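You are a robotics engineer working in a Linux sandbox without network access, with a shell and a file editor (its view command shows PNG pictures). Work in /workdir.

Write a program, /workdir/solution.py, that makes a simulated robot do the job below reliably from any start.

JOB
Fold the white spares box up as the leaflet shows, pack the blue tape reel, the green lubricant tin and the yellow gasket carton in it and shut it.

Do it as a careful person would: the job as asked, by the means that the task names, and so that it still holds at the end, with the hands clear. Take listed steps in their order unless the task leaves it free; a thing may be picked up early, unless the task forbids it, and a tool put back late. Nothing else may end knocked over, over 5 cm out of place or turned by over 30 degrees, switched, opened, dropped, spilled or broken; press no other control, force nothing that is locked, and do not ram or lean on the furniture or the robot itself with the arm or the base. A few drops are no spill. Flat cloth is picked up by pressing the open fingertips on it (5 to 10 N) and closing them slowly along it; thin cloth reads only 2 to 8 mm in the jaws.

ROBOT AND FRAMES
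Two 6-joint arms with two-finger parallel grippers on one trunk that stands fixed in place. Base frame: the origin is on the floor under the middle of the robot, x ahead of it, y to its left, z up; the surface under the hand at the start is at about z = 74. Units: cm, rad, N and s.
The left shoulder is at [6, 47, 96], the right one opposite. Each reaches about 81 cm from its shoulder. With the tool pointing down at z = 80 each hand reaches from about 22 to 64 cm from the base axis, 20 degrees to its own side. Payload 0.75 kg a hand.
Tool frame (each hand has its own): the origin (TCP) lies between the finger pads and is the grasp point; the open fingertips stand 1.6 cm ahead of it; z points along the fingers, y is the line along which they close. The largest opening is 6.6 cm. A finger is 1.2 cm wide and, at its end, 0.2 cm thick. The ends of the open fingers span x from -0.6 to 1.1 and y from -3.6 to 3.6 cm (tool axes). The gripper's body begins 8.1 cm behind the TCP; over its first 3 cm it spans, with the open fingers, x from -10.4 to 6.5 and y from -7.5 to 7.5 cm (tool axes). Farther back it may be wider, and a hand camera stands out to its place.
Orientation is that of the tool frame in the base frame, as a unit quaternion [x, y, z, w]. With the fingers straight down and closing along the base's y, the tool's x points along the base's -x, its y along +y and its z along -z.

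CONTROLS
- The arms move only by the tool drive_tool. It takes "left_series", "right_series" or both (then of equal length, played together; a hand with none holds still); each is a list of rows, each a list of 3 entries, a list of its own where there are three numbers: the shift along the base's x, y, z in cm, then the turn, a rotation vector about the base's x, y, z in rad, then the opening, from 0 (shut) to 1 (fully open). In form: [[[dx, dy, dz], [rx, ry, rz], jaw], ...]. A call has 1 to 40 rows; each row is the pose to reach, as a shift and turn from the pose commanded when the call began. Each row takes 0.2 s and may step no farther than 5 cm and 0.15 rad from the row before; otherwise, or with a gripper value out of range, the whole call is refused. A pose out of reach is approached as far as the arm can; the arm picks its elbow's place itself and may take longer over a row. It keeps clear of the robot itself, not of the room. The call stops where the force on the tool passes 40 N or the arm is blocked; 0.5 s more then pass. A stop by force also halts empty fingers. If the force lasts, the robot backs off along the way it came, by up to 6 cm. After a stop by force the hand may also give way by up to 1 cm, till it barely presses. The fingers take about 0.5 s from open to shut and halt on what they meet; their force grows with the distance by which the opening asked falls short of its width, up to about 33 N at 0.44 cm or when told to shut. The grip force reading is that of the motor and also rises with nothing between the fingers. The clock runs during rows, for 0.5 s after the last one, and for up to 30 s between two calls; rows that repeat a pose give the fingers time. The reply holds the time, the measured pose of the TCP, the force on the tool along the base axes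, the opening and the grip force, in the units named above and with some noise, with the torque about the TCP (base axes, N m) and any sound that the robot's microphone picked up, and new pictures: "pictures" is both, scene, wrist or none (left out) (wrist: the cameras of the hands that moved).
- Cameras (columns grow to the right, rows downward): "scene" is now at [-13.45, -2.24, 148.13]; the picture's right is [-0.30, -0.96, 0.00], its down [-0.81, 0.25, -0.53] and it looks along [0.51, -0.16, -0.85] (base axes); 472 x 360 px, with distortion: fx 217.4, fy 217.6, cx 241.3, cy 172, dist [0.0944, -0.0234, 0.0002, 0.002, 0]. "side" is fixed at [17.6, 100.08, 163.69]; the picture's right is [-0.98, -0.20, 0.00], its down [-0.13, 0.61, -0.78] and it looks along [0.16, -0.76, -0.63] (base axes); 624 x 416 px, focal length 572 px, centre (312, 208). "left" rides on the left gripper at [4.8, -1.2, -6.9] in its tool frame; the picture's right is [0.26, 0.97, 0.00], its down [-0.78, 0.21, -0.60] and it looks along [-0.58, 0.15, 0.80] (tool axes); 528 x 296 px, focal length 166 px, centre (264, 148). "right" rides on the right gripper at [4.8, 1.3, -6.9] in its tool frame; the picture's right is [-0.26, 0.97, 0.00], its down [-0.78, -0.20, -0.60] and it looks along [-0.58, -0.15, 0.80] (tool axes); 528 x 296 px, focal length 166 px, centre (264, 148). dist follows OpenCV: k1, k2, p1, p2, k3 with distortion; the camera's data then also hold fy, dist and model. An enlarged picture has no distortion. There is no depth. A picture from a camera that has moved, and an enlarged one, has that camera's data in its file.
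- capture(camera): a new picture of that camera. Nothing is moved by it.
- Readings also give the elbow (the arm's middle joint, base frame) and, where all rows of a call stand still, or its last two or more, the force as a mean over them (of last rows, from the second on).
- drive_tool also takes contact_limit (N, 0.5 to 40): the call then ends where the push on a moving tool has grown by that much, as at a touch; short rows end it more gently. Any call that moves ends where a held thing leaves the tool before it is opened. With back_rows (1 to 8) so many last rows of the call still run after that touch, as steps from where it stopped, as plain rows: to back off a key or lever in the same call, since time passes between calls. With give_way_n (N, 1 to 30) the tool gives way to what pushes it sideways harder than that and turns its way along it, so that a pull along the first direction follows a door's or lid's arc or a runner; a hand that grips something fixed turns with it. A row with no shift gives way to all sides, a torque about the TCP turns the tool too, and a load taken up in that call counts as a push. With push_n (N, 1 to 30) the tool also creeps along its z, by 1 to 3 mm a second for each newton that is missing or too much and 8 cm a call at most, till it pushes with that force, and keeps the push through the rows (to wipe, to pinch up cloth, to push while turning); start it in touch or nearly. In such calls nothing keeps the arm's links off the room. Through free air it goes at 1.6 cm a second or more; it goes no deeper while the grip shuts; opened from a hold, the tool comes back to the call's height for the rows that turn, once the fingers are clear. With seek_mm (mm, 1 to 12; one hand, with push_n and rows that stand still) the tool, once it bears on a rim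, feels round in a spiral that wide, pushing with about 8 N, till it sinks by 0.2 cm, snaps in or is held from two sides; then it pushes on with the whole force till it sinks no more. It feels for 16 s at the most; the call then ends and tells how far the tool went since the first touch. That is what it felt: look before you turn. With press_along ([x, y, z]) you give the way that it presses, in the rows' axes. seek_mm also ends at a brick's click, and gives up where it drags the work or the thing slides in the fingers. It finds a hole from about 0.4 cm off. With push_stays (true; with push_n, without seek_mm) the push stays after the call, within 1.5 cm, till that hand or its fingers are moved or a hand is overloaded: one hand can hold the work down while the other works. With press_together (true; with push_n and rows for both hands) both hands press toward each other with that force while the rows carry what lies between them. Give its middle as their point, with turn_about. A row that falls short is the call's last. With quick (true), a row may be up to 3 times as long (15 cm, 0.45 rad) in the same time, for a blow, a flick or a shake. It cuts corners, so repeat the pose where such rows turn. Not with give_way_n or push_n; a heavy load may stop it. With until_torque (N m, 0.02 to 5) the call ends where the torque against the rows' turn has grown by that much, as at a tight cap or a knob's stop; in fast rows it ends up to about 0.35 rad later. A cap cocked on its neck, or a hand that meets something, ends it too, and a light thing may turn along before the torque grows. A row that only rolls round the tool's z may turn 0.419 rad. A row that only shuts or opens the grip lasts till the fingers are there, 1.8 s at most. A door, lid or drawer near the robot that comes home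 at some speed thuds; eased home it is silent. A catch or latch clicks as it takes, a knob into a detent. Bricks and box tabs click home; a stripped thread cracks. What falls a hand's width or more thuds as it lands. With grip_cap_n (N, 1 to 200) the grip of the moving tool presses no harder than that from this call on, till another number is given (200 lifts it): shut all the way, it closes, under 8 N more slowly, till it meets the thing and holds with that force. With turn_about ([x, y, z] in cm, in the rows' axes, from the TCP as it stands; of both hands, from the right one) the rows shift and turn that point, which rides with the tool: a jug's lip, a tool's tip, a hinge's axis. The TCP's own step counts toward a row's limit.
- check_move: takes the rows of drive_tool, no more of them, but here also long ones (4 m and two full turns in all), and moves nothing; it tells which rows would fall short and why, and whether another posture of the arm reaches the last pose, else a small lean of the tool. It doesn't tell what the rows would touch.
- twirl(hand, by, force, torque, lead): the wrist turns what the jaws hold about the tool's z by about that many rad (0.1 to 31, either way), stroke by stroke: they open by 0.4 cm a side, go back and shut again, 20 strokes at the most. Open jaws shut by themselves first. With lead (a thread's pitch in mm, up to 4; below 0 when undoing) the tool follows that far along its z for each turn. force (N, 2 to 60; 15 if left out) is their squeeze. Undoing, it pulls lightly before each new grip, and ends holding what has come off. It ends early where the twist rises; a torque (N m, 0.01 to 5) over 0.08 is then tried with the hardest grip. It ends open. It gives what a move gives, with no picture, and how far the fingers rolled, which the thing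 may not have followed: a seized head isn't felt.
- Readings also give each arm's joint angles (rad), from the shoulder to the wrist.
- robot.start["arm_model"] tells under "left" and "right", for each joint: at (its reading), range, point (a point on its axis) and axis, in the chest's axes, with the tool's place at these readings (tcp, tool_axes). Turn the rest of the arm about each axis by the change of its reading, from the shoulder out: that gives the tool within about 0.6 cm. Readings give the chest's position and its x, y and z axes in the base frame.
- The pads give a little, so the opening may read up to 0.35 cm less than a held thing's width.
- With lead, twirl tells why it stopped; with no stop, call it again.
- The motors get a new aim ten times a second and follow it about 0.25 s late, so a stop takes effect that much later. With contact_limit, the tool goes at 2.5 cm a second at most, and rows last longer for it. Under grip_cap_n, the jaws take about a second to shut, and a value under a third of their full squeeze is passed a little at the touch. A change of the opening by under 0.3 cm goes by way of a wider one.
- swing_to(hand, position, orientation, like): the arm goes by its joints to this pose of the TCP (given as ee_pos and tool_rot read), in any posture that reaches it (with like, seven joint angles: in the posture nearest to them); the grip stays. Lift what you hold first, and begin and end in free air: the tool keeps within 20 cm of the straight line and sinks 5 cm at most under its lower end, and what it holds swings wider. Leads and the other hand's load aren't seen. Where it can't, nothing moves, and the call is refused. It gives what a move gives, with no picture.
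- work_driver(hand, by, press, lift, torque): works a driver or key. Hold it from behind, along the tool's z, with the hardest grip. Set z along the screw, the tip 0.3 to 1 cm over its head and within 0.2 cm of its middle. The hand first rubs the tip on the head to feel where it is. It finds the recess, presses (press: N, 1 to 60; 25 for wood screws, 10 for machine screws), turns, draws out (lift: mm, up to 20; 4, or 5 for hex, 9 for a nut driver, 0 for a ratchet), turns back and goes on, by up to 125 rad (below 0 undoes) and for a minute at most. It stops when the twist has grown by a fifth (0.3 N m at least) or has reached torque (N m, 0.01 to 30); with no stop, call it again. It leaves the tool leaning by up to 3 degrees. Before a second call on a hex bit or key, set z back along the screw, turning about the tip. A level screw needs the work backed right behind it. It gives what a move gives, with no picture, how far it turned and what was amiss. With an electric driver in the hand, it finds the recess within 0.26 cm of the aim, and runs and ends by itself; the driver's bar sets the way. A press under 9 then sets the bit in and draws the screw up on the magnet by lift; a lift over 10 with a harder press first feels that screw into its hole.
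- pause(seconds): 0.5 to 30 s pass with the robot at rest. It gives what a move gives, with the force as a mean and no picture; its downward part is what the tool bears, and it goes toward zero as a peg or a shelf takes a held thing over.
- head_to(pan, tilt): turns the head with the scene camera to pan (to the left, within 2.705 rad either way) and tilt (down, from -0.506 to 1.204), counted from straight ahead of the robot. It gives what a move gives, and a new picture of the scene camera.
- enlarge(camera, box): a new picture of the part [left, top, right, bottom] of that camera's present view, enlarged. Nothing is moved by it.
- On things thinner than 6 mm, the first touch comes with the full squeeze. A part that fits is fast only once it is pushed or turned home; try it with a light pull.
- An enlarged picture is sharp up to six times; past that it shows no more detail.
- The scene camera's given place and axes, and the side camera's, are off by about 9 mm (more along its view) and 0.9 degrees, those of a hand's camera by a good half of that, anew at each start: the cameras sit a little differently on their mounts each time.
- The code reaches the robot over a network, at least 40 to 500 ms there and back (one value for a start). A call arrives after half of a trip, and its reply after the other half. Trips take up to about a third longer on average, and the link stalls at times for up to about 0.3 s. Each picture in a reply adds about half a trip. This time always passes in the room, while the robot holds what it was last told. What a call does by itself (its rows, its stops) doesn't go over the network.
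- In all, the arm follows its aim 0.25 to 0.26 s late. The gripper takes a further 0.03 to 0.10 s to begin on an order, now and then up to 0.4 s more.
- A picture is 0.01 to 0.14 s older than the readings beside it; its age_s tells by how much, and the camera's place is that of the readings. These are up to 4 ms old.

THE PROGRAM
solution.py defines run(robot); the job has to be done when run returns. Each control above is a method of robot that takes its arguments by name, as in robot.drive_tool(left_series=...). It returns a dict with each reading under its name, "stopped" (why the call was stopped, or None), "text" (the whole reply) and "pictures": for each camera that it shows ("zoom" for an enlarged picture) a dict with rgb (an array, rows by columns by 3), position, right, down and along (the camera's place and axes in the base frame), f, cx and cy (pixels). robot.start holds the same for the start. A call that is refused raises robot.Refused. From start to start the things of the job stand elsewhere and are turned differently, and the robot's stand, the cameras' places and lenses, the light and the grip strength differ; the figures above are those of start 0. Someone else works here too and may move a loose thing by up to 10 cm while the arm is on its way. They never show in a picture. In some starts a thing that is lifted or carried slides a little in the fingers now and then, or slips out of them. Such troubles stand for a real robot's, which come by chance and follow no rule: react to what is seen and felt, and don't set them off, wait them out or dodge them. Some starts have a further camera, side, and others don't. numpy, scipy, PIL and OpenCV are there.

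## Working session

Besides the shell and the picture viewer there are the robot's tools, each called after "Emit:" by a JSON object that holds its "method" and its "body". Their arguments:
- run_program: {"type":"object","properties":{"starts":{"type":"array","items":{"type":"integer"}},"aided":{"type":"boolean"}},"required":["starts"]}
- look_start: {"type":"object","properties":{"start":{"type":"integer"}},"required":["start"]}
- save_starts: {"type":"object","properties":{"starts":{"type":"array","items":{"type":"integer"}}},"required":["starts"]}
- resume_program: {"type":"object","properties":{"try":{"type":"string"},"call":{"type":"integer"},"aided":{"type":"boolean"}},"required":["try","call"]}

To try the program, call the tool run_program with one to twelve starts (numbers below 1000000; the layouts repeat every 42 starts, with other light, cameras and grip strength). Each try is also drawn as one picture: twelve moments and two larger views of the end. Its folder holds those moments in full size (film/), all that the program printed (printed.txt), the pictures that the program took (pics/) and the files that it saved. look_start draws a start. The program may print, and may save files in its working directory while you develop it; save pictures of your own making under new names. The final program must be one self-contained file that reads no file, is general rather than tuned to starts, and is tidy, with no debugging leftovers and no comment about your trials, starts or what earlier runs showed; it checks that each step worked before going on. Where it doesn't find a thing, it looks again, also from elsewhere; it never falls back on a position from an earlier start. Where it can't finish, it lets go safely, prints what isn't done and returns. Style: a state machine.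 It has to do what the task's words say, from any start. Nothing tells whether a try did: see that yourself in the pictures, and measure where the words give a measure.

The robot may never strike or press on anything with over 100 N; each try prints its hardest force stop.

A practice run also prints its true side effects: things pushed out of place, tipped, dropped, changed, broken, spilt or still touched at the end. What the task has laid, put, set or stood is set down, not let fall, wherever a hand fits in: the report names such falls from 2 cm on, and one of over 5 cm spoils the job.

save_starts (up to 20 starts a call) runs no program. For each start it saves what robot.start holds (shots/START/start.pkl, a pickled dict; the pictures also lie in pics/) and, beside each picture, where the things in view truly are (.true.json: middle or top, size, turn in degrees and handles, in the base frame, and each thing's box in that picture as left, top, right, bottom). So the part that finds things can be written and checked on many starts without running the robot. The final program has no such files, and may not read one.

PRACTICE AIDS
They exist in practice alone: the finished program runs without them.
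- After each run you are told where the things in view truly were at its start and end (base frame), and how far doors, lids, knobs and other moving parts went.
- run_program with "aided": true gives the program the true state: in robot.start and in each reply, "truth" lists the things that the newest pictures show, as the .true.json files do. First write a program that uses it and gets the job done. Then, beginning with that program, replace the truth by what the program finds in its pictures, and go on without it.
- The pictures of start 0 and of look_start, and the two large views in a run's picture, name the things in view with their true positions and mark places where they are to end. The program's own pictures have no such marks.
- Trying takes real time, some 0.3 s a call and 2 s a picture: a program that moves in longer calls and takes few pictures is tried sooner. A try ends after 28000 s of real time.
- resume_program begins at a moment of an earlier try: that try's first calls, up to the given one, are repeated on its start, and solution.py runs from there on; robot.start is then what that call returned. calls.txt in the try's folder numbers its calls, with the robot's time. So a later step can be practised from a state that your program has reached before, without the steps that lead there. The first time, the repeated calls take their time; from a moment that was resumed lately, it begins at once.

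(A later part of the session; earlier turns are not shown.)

View /tmp/m.png

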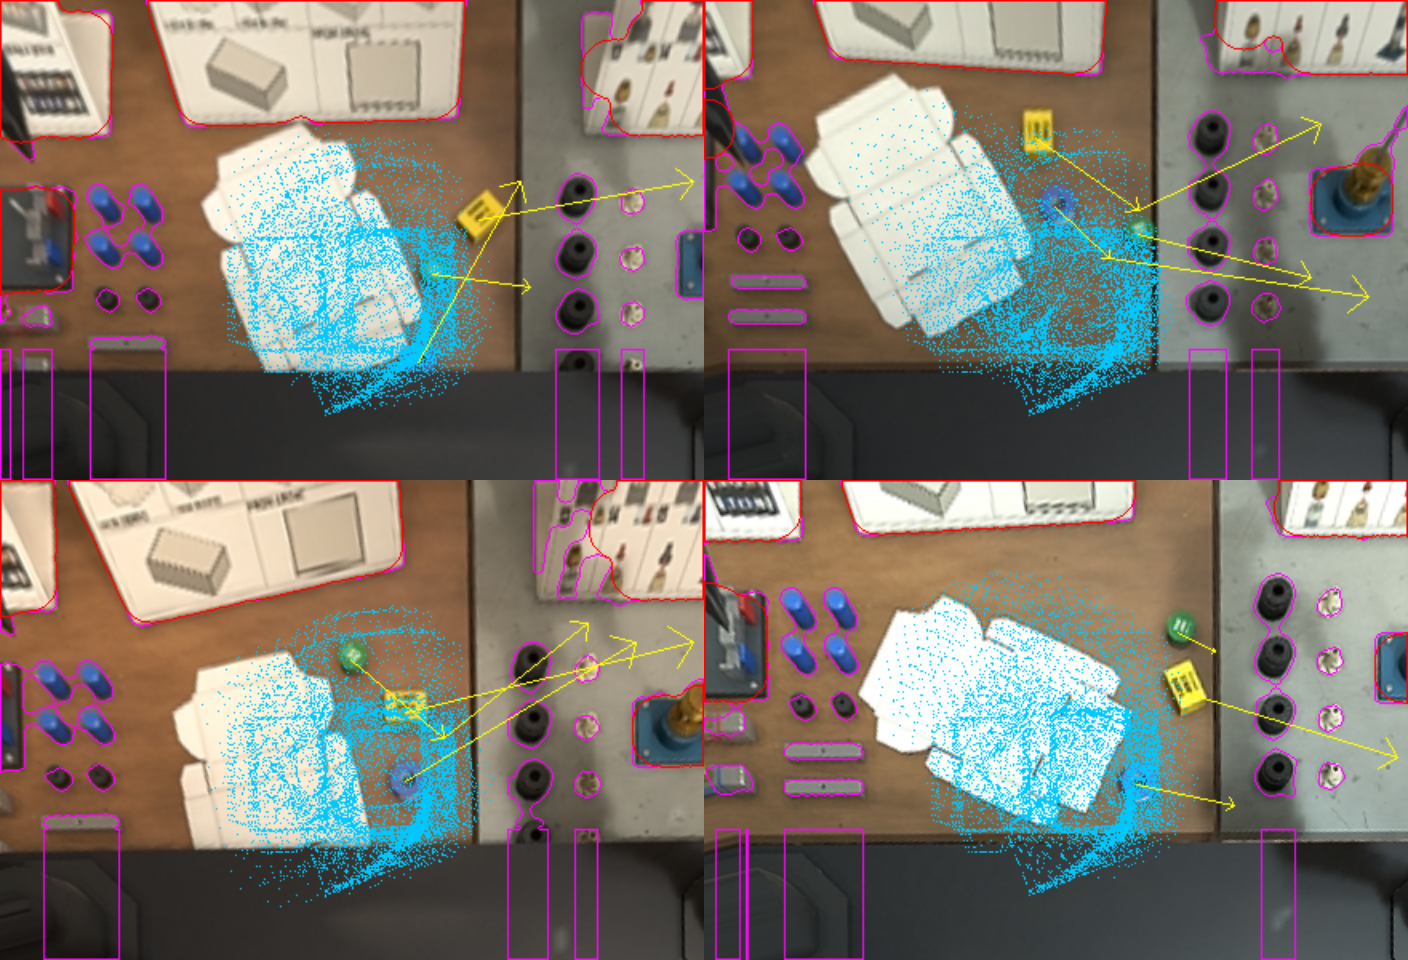

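```bash
cd /workdir; wc -l src/*.py; cat build.sh; cat src/job.py
```

```text
   219 src/arm.py
    42 src/base0.py
   174 src/calib.py
   110 src/dbg.py
    33 src/exp0.py
   170 src/find.py
    17 src/geom0.py
    47 src/head.py
   367 src/job.py
    27 src/kin0.py
   531 src/steps.py
     0 src/track.py
   312 src/vision.py
   195 src/work.py
  2244 total
#!/bin/bash
# build.sh            -> final program;  build.sh dev [settings] -> development build
cd /workdir
cat src/head.py src/vision.py src/arm.py src/find.py src/track.py src/calib.py src/work.py src/steps.py src/job.py > /tmp/all.py
if [ -n "$1" ]; then grep -v '#final$' /tmp/all.py > solution.py; cat src/dbg.py >> solution.py; shift; for l in "$@"; do echo "$l" >> solution.py; done
else grep -v '#dev$' /tmp/all.py | sed 's/  #final$//' > solution.py; fi
python3 -c "import ast;ast.parse(open('/workdir/solution.py').read())"


# ---------------------------------------------------------------- the things
CARRY_FORCE = 12.0


class Packer(Folder):
    def look_for(self, thing, near, within):
        """Looks for a thing with the head's camera, and failing that with the hands' from above the table."""
        around = near + within * np.array([U + V, U - V, V - U, -U - V])
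        if thing.find(self.cal.scene_view(self.enlarge(around)), self.box, near, within):
            return True
        for arm, place in ((self.right, (32, -8)), (self.left, (32, 12)), (self.right, (44, -20)), (self.left, (48, 18))):
            self.park(self.other(arm))
            q = arm.posture(np.array([*place, TABLE + 22]), axes(lean(12, U), U))
            if q is not None:
                self.travel(arm, q, OPENING)
                if thing.find(arm.view(self.capture(arm)), self.box, near, 60):
                    return True
        return False

    def capture(self, arm):
        return self.rig.take(self.robot.capture(camera=arm.hand))['pictures'][arm.hand]

    def picks(self, thing, steepest):
        """The best ways to grip a thing: (cost, arm, poses, (heading, slant)); the fingers close across their heading."""
        middle, card = self.box.local(thing.place) + thing.size[2] / 2 * UP, self.box.outline()
        points, blocks = hand_shape(min(OPENING, thing.size[1] + 2.0))
        headings = np.radians(np.arange(0, 360, 20)) if thing.round else thing.yaw - self.box.yaw + np.array([0, np.pi])
        options = []
        for slant, heading, side, cant in product((0, 12, 24, 34, 44), headings, (1, -1), (0,) if thing.round else (0, 9, -9)):
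            toward = turn(UP * heading) @ U
            R = turn(toward * np.radians(cant)) @ axes(lean(slant, toward), side * toward)
            pose = (middle + R[:, 2] * (thing.size[2] / 2 - 0.3 - 0.55 * abs(R[2, 0]) - 1.5 * abs(R[2, 1])) / -R[2, 2], R)
            if slant <= steepest and (slant or side > 0):
                tip, R = self.pose(*pose)
                gap = min(self.gap(tip + points @ R.T, thing).min(), block_gap(card, (tip, R), blocks) + 0.4)
                cost = (slant / 20) ** 2 + abs(cant) / 3 + np.exp((0.8 - gap) / 0.35)
                options += [(cost, arm, [raised(pose, 7), pose], (heading, slant)) for arm in (self.left, self.right)]
        return [pick for arm in (self.left, self.right) for pick in self.rank([o for o in options if o[1] is arm], card, 5, BODY)]

    def move(self, thing, targets, steepest=44):
        """Takes a thing to one of the targets: (cost, place in the base frame, the heading to set it down with or None)."""
        options, start = [], self.box.local(thing.place)
        for cost, arm, poses, (heading, slant), _ in self.picks(thing, steepest):
            shoulder = arm.points[0]
            near = [t for t in targets if np.linalg.norm((t[1] - shoulder)[:2]) < 58 + 0.4 * slant]
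            for more, place, wanted in sorted(near, key=lambda t: t[0])[:8]:
                swing = np.arctan2(*(place - shoulder)[1::-1]) - np.arctan2(*(thing.place - shoulder)[1::-1])
                turns = swing + np.array([0, 0.7, -0.7]) if wanted is None else wanted - self.box.yaw - heading + np.array([0, np.pi])
                for spin in (turns + np.pi) % (2 * np.pi) - np.pi:
                    def carried(part):
                        R = turn(UP * spin * part)
                        return start + part * (self.box.local(place) - start) + R @ (poses[1][0] - start), R @ poses[1][1]

                    way = [raised(carried(0.5), 6), raised(carried(1), 7), carried(1)]
                    options.append((cost + more + 0.3 * abs(spin), arm, poses + way, (place, spin)))
        cost, arm, poses, (place, spin), _ = self.only(self.rank(options, self.box.outline(), 1, BODY), 'move the ' + thing.name)
        yield cost
        print('   move', thing.name, arm.hand, round(cost, 1), thing.place, '->', place, 'spin', round(spin, 2), (self.box.R @ poses[1][1])[:, 2])  #dev
        self.park(self.other(arm))
        self.travel(arm, arm.posture(*self.pose(*poses[0])), min(OPENING, thing.size[1] + 2.0))
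        was, yaw = thing.place, thing.yaw
        if not thing.find(arm.view(self.capture(arm)), self.box, was, 14):
            thing.place = None
            raise Failed(f'the {thing.name} is not where it was')
        self.check(thing)  #dev
        twist = 0.0 if thing.round else (thing.yaw - yaw + np.pi / 2) % np.pi - np.pi / 2
        if np.linalg.norm(thing.place - was) > 2.0 or abs(twist) > 0.25:
            raise Failed(f'the {thing.name} has moved')
        tip, R = self.pose(*poses[1])
        hold = turn(UP * twist) @ (tip - was), turn(UP * twist) @ R
        self.rig.move(arm, (thing.place + hold[0] + 2.4 * UP, hold[1]), step=2)
        self.rig.settle(arm)
        self.rig.move(arm, (thing.place + hold[0], None))
        self.rig.settle(arm, 0.2, 1)
        self.rig.grip(arm, 0, hold=3, grip_cap_n=CARRY_FORCE)
        self.log(arm)  #dev
        if abs(arm.width - thing.size[1] + 0.1) > 0.45:
            raise Failed(f'the {thing.name} was not gripped')
        self.rig.anchor(arm)
        self.bring(arm, thing, hold, place, spin - twist)

    def bring(self, arm, thing, hold, place, spin):
        """Carries a gripped thing no higher than it must go, sets it down and looks where it lies."""
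        def pose(part, height):
            R = turn(UP * spin * part)
            return start + part * (place - start) + R @ hold[0] + height * UP, R @ hold[1]

        start, card = thing.place, self.box.outline()
        parts = np.linspace(0, 1, int(np.linalg.norm(place - start) / 1.5) + 3)
        heights = []
        for at in start + parts[:, None] * (place - start):
            under = card[np.linalg.norm((card - at)[:, :2], axis=1) < thing.radius + 3.5, 2]
            crowded = self.gap(at[None], thing)[0] < thing.radius + 3.5 or self.box.holds(at)
            heights.append(max(under.max(initial=0) - at[2] + 1.2, Clutter.LOW + 0.4 if crowded else 2.0))
        end = 2.3 if self.box.holds(place) else 1.2
        for poses, step in (([pose(0, heights[0])], 1.0), ([pose(*ph) for ph in zip(parts, heights)], 1.6), ([pose(1, end)], 1.0), ([pose(1, 0)], 0.6)):
            self.rig.move(arm, *poses, step=step)
            if arm.width < thing.size[1] - 0.7:
                thing.place = None
                raise Failed(f'the {thing.name} slipped out of the fingers')
            if poses[-1][0][2] > place[2] + hold[0][2] + 0.1:
                self.rig.settle(arm, 0.15, 2)
            self.log(arm)  #dev
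        self.rig.bear(arm, -3 * UP)
        self.rig.grip(arm, min(OPENING, arm.width + 0.9), hold=2)
        self.rig.anchor(arm)
        self.rig.move(arm, (arm.tip - 2.5 * arm.R[:, 2], None), pose(1, 7), step=1.5, push=np.zeros(3))
        thing.place, thing.yaw = place, thing.yaw + spin
        if not thing.find(arm.view(self.capture(arm)), self.box, place, 14):
            thing.place = None
        self.check(thing)  #dev

    def free_places(self, thing):
        """Places on the table with room for a thing and the fingers, and how much room each has to spare."""
        places = map_points(self.box.origin[2])[::6, ::6][self.clutter.seen[::6, ::6]]
        hull = cv2.convexHull(self.box.outline()[:, :2].astype(np.float32))
        card = [-cv2.pointPolygonTest(hull, (x, y), True) for x, y, _ in places]
        spare = np.minimum(self.gap(places, thing), card) - thing.radius - 1.8
        return places[spare > 0], spare[spare > 0]

    def slot(self, thing):
        """The place in the box near a thing's own at which it has most room."""
        best = (-np.inf,)
        for shift in product(np.arange(-1.5, 1.6, 0.25), repeat=2):
            place = np.r_[thing.slot + shift, CARD]
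            rim = thing.solid(place, np.pi / 2)
            gaps = [other.gap(self.box.world(rim)).min() - 0.8 * (not thing.round) for other in self.things
                    if other.inside and other.place is not None and other is not thing]
            best = max(best, (min(0.6, room_in_box(rim), *gaps) - 0.2 * np.linalg.norm(shift), *place))
        return self.box.world(best[1:])

    def packed(self, thing):
        """Whether it lies in the box, clear of the other things and of the ways of the wings and the tuck flap."""
        if not thing.inside:
            return False
        rim = thing.solid(thing.place, thing.yaw)
        earlier = [other.gap(rim).min() for other in self.things[:self.things.index(thing)]]
        return room_in_box(self.box.local(rim)) > -0.2 and min(earlier, default=0) > -0.35


def room_in_box(points):
    return min(8.1 - np.abs(points[:, 0]).max(), points[:, 1].min() + 3.9, 5.0 - points[:, 1].max())


# ---------------------------------------------------------------- the job
# Spots (x, y, turn, tilt) at which both arms reach well for each stage, the better ones first.
def spots(xs, ys, turns):
    return [np.array([x, y, yaw, 0.0]) for yaw, y, x in product(turns, ys, xs)]


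LENGTHWAYS = spots((35, 33, 31), (5, 8, 2), (-90, -75, -105))
CROSSWAYS = spots((47, 44, 50, 31), (7, 4), (0,))
FRONTWAYS = spots((34, 32), (5, 2, 9), (0, -10))
ROLLING = spots((35, 33), (4, 2, 6), (3, 12))
TIPPING = spots((33, 31), (3, 0, 6), (-30, -42))
TIPPED = spots((24,), (7.5,), (-69, -63, -75)) + spots((27,), (1, 4), (-50,)) + spots((25.5, 22.5), (7.5, 10, 4), (-69, -60))
SHUTTING = spots((35, 37, 33), (2, 4, 0), (-5,))
EARS = ('earFL', 'earFR', 'earBR', 'earBL')
LIFTED = 8


class Job(Packer):
    """The states. Each one judges the box as it was last seen, does one thing and names the state that follows."""

    def price(self, steps, spot=None):
        """What the dearest of the steps would cost with the box at this spot."""
        was, worst = self.box, 0.0
        self.box = was if spot is None else was.at(*spot)
        try:
            base = self.card_cost(self.box)
            for step in steps:
                worst = max(worst, next(step())) if base + worst < TOO_DEAR else worst
            return base + worst
        except Failed:
            return np.inf
        finally:
            self.box = was

    def work(self, choices, spots, fair=5.0):
        """Does the first step of one of the choices if that can be done well here; else takes the box to a better spot."""
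        astray = min(np.sum(((spot - self.box.spot) / [3, 3, 9, 10]) ** 2) for spot in spots)
        best = (TOO_DEAR, None, None)
        for spot, steps in product([None] * int(astray < fair) + spots, choices):
            cost = self.price(steps, spot) + (astray if spot is None else 0.0)
            print('      price', spot, round(cost, 1))  #dev
            if cost < best[0] - 1.0 and (spot is None or np.abs((spot - self.box.spot) / [1, 1, 3, 10]).max() > 1):
                best = (cost, spot, steps)
            if best[0] < fair:
                break
        _, spot, steps = best
        if steps is None:
            raise Failed('there is no spot at which the hands reach')
        self.do(steps[0]() if spot is None else self.carry(spot) if any(self.wall_grasps()) else self.drag(spot))

    def do(self, step):
        self.stale = True
        for _ in step:
            pass

    def flat_spots(self):
        yaw = self.box.spot[2]
        return [np.r_[spot[:2], yaw, 0] for spot in (LENGTHWAYS[:9] if abs(yaw + 90) < 45 else CROSSWAYS)]

    def route(self):
        """Points of the table that the card will sweep over."""
        def first_clear(spots, angles):
            box = Box(self.box.origin, 0, angles)
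            return max(spots, key=lambda spot: min(2.5, self.clutter.gap(box.at(*spot).outline()).min()))

        sides = dict.fromkeys(('sideL', 'sideR') + EARS, 90)
        tray = dict(sides, front=90, top=90, inner=90)
        stages = [(self.flat_spots(), {}), (LENGTHWAYS, {}), (FRONTWAYS, sides), (ROLLING, dict(sides, front=20, top=40)), (TIPPING, tray),
                  (TIPPED, dict(tray, back=45)), (SHUTTING, dict(tray, back=45))]
        points, was = [], self.box.spot
        for spots, angles in stages:
            spot = first_clear(spots, angles)
            points += [Box(self.box.origin, 0, angles).at(*at).outline() for at in np.linspace(was, spot, 9)[2 * (not points):]]
            was = spot
        return cKDTree(np.vstack(points)[:, :2])

    def survey(self):
        self.calibrate()
        middle = np.array([44, 0, TABLE])
        view = self.cal.scene_view(self.enlarge(middle + np.array(list(product((-22, 30), (-44, 52), (0,)))), 0))
        for thing in self.things:
            if not thing.find(view, self.box, middle, 42) and not self.look_for(thing, middle, 32):
                raise Failed(f'the {thing.name} is not to be seen')
            self.check(thing)  #dev
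        self.clutter = Clutter(view, self.box, self.things)
        self.zone = self.route()
        return 'clear'

    def in_the_way(self, thing):
        return self.zone.query(thing.solid(thing.place, thing.yaw)[:, :2])[0].min() < 2.8

    def found(self, thing):
        if thing.place is None and not self.look_for(thing, np.array([42, -8, TABLE]), 36):
            raise Failed(f'the {thing.name} is not to be seen')
        return thing

    def clear(self):
        todo = [thing for thing in self.things if self.in_the_way(self.found(thing))]
        if not todo:
            return 'sides'
        thing = min(todo, key=lambda thing: np.linalg.norm(thing.place - self.right.points[0]))
        places, spare = self.free_places(thing)
        reach = np.linalg.norm((places - self.right.points[0])[:, :2], axis=1)
        costs = (0.05 * np.linalg.norm(places - thing.place, axis=1) + np.maximum(reach - 54, 0) ** 2 / 25 + 2 * np.exp(-spare / 0.7)
                 + np.maximum(28 - reach, 0) / 2)
        aside = self.zone.query(places[:, :2])[0] - thing.radius - 3.6
        best = places[np.argmin(costs + 100 * (aside < 0))]
        costs = np.where(aside < 0, 9 + 0.15 * np.linalg.norm(places - best, axis=1) + np.exp(-spare), costs)
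        self.do(self.move(thing, [(cost, place, None) for cost, place in zip(costs, places) if cost < TOO_DEAR]))
        return 'clear'

    def flap_steps(self, flap, fold, offsets=(0, 2, -2)):
        return [partial(self.lift, flap, offsets)] * int(self.box.angles[flap.name] < LIFTED) + [partial(fold, flap)]

    def sides(self):
        todo = [flap for flap in SIDES if self.box.angles[flap.name] < 84]
        if not todo:
            return 'ears'
        todo.sort(key=lambda flap: (self.box.angles[flap.name] < LIFTED, -(self.box.R @ flap.out)[0]))
        self.work([self.flap_steps(flap, self.fold_side) for flap in todo], LENGTHWAYS if any(self.wall_grasps()) else self.flat_spots())
        return 'sides'

    def ears(self):
        todo = [name for name in EARS if self.box.angles[name] < 80]
        if not todo:
            return 'crease'
        self.work([[partial(self.fold_ear, todo[0])]], spots((37,), (5, 2, 8), (-90,)) + LENGTHWAYS)
        return 'ears'

    def crease(self):
        angles = self.box.angles
        if angles['top'] + angles['inner'] > 28 and angles['front'] > 8:
            return 'front'
        lifted = angles['front'] + angles['top'] + angles['inner'] >= LIFTED
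        self.work([[partial(self.lift, FRONT)] * (not lifted) + [self.crease_front]], FRONTWAYS)
        return 'crease'

    def front(self):
        if self.box.angles['front'] > 85 and self.box.angles['top'] + self.box.angles['inner'] > 165:
            return 'back'
        self.work([[self.roll]], ROLLING, 13)
        return 'front'

    def back(self):
        if self.box.angles['back'] > 35:
            return 'lid'
        self.work([[self.raise_back]], TIPPING)
        return 'back'

    def lid(self):
        todo = [flap for flap in [TUCK] + WINGS if self.box.angles[flap.name] < (48 if flap is TUCK else 86)]
        if not todo:
            return 'pack'
        steps = self.flap_steps(todo[0], self.fold_on_lid, (0, 2, -2) if todo[0] is TUCK else (0,))
        self.work([steps], [spot + [0, 0, 0, self.box.angles['back']] for spot in TIPPED], 9)
        return 'lid'

    def pack(self):
        if np.abs((SHUTTING[0] - self.box.spot) / [3, 3, 10, 5]).max() > 1:
            self.do(self.carry(SHUTTING[0]))
            for thing in self.things:
                thing.place = None if thing.inside else thing.place
            return 'pack'
        thing = next((thing for thing in self.things if not self.packed(self.found(thing))), None)
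        if thing is None:
            return 'close'
        step = self.move(thing, [(0.0, self.slot(thing), self.box.yaw + np.pi / 2 * (not thing.round))], 24)
        try:
            next(step)
        except Failed:
            places, spare = self.free_places(thing)
            costs = 0.3 * np.linalg.norm(places[:, :2] - [36, -16], axis=1) + 2 * np.exp(-spare / 0.7)
            step = self.move(thing, [(cost, place, None) for cost, place in zip(costs, places)])
        self.do(step)
        return 'pack'

    def close(self):
        if self.box.angles['back'] > 82 and self.box.angles['back'] + self.box.angles['lid'] > 174:
            return 'done'
        self.work([[self.shut]], SHUTTING)
        return 'close'

    def withdraw(self):
        """Lets go of whatever the hands hold or press on and draws them back."""
        for arm in (self.left, self.right):
            self.rig.anchor(arm)
            if arm.tip[2] < TABLE + 16:
                self.rig.follow(arm, [arm.goal], width=min(OPENING, arm.width + 1.5), push=np.zeros(3), hold=2)
                for by in (7.0, 3.0):
                    with suppress(Failed):
                        self.leave(arm, by)
                        break


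# state: (what it stands for, how many turns it may take)
STATES = {'survey': ('find the blank and the things', 3), 'clear': ('clear the work place', 14), 'sides': ('fold the sides up', 28),
          'ears': ('fold the ears in', 18), 'crease': ('crease the front wall', 18), 'front': ('roll the front wall home', 10),
          'back': ('fold the back wall up', 9), 'lid': ('fold the wings and the tuck flap', 42), 'pack': ('pack the things', 20),
          'close': ('shut the lid', 9)}


def run(robot):
    job, state = begin(robot)  #dev
    job, state = Job(robot), 'survey'  #final
    turns = Counter()
    while state != 'done' and turns[state] < STATES[state][1]:
        turns[state] += 1
        try:
            if job.stale:
                job.look()
            job.turn(state)  #dev
            state = getattr(job, state)()
        except (Failed, robot.Refused) as trouble:
            print(f'Could not {STATES[state][0]}: {trouble}')
            with suppress(Failed, robot.Refused):
                job.withdraw()
    with suppress(Failed, robot.Refused):
        job.park()
    left = [] if state == 'done' else [what for what, _ in list(STATES.values())[list(STATES).index(state):]]
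    job.finish(state, turns)  #dev
    print('Not done: ' + '; '.join(left) if left else 'The box is folded, packed and shut.')
```

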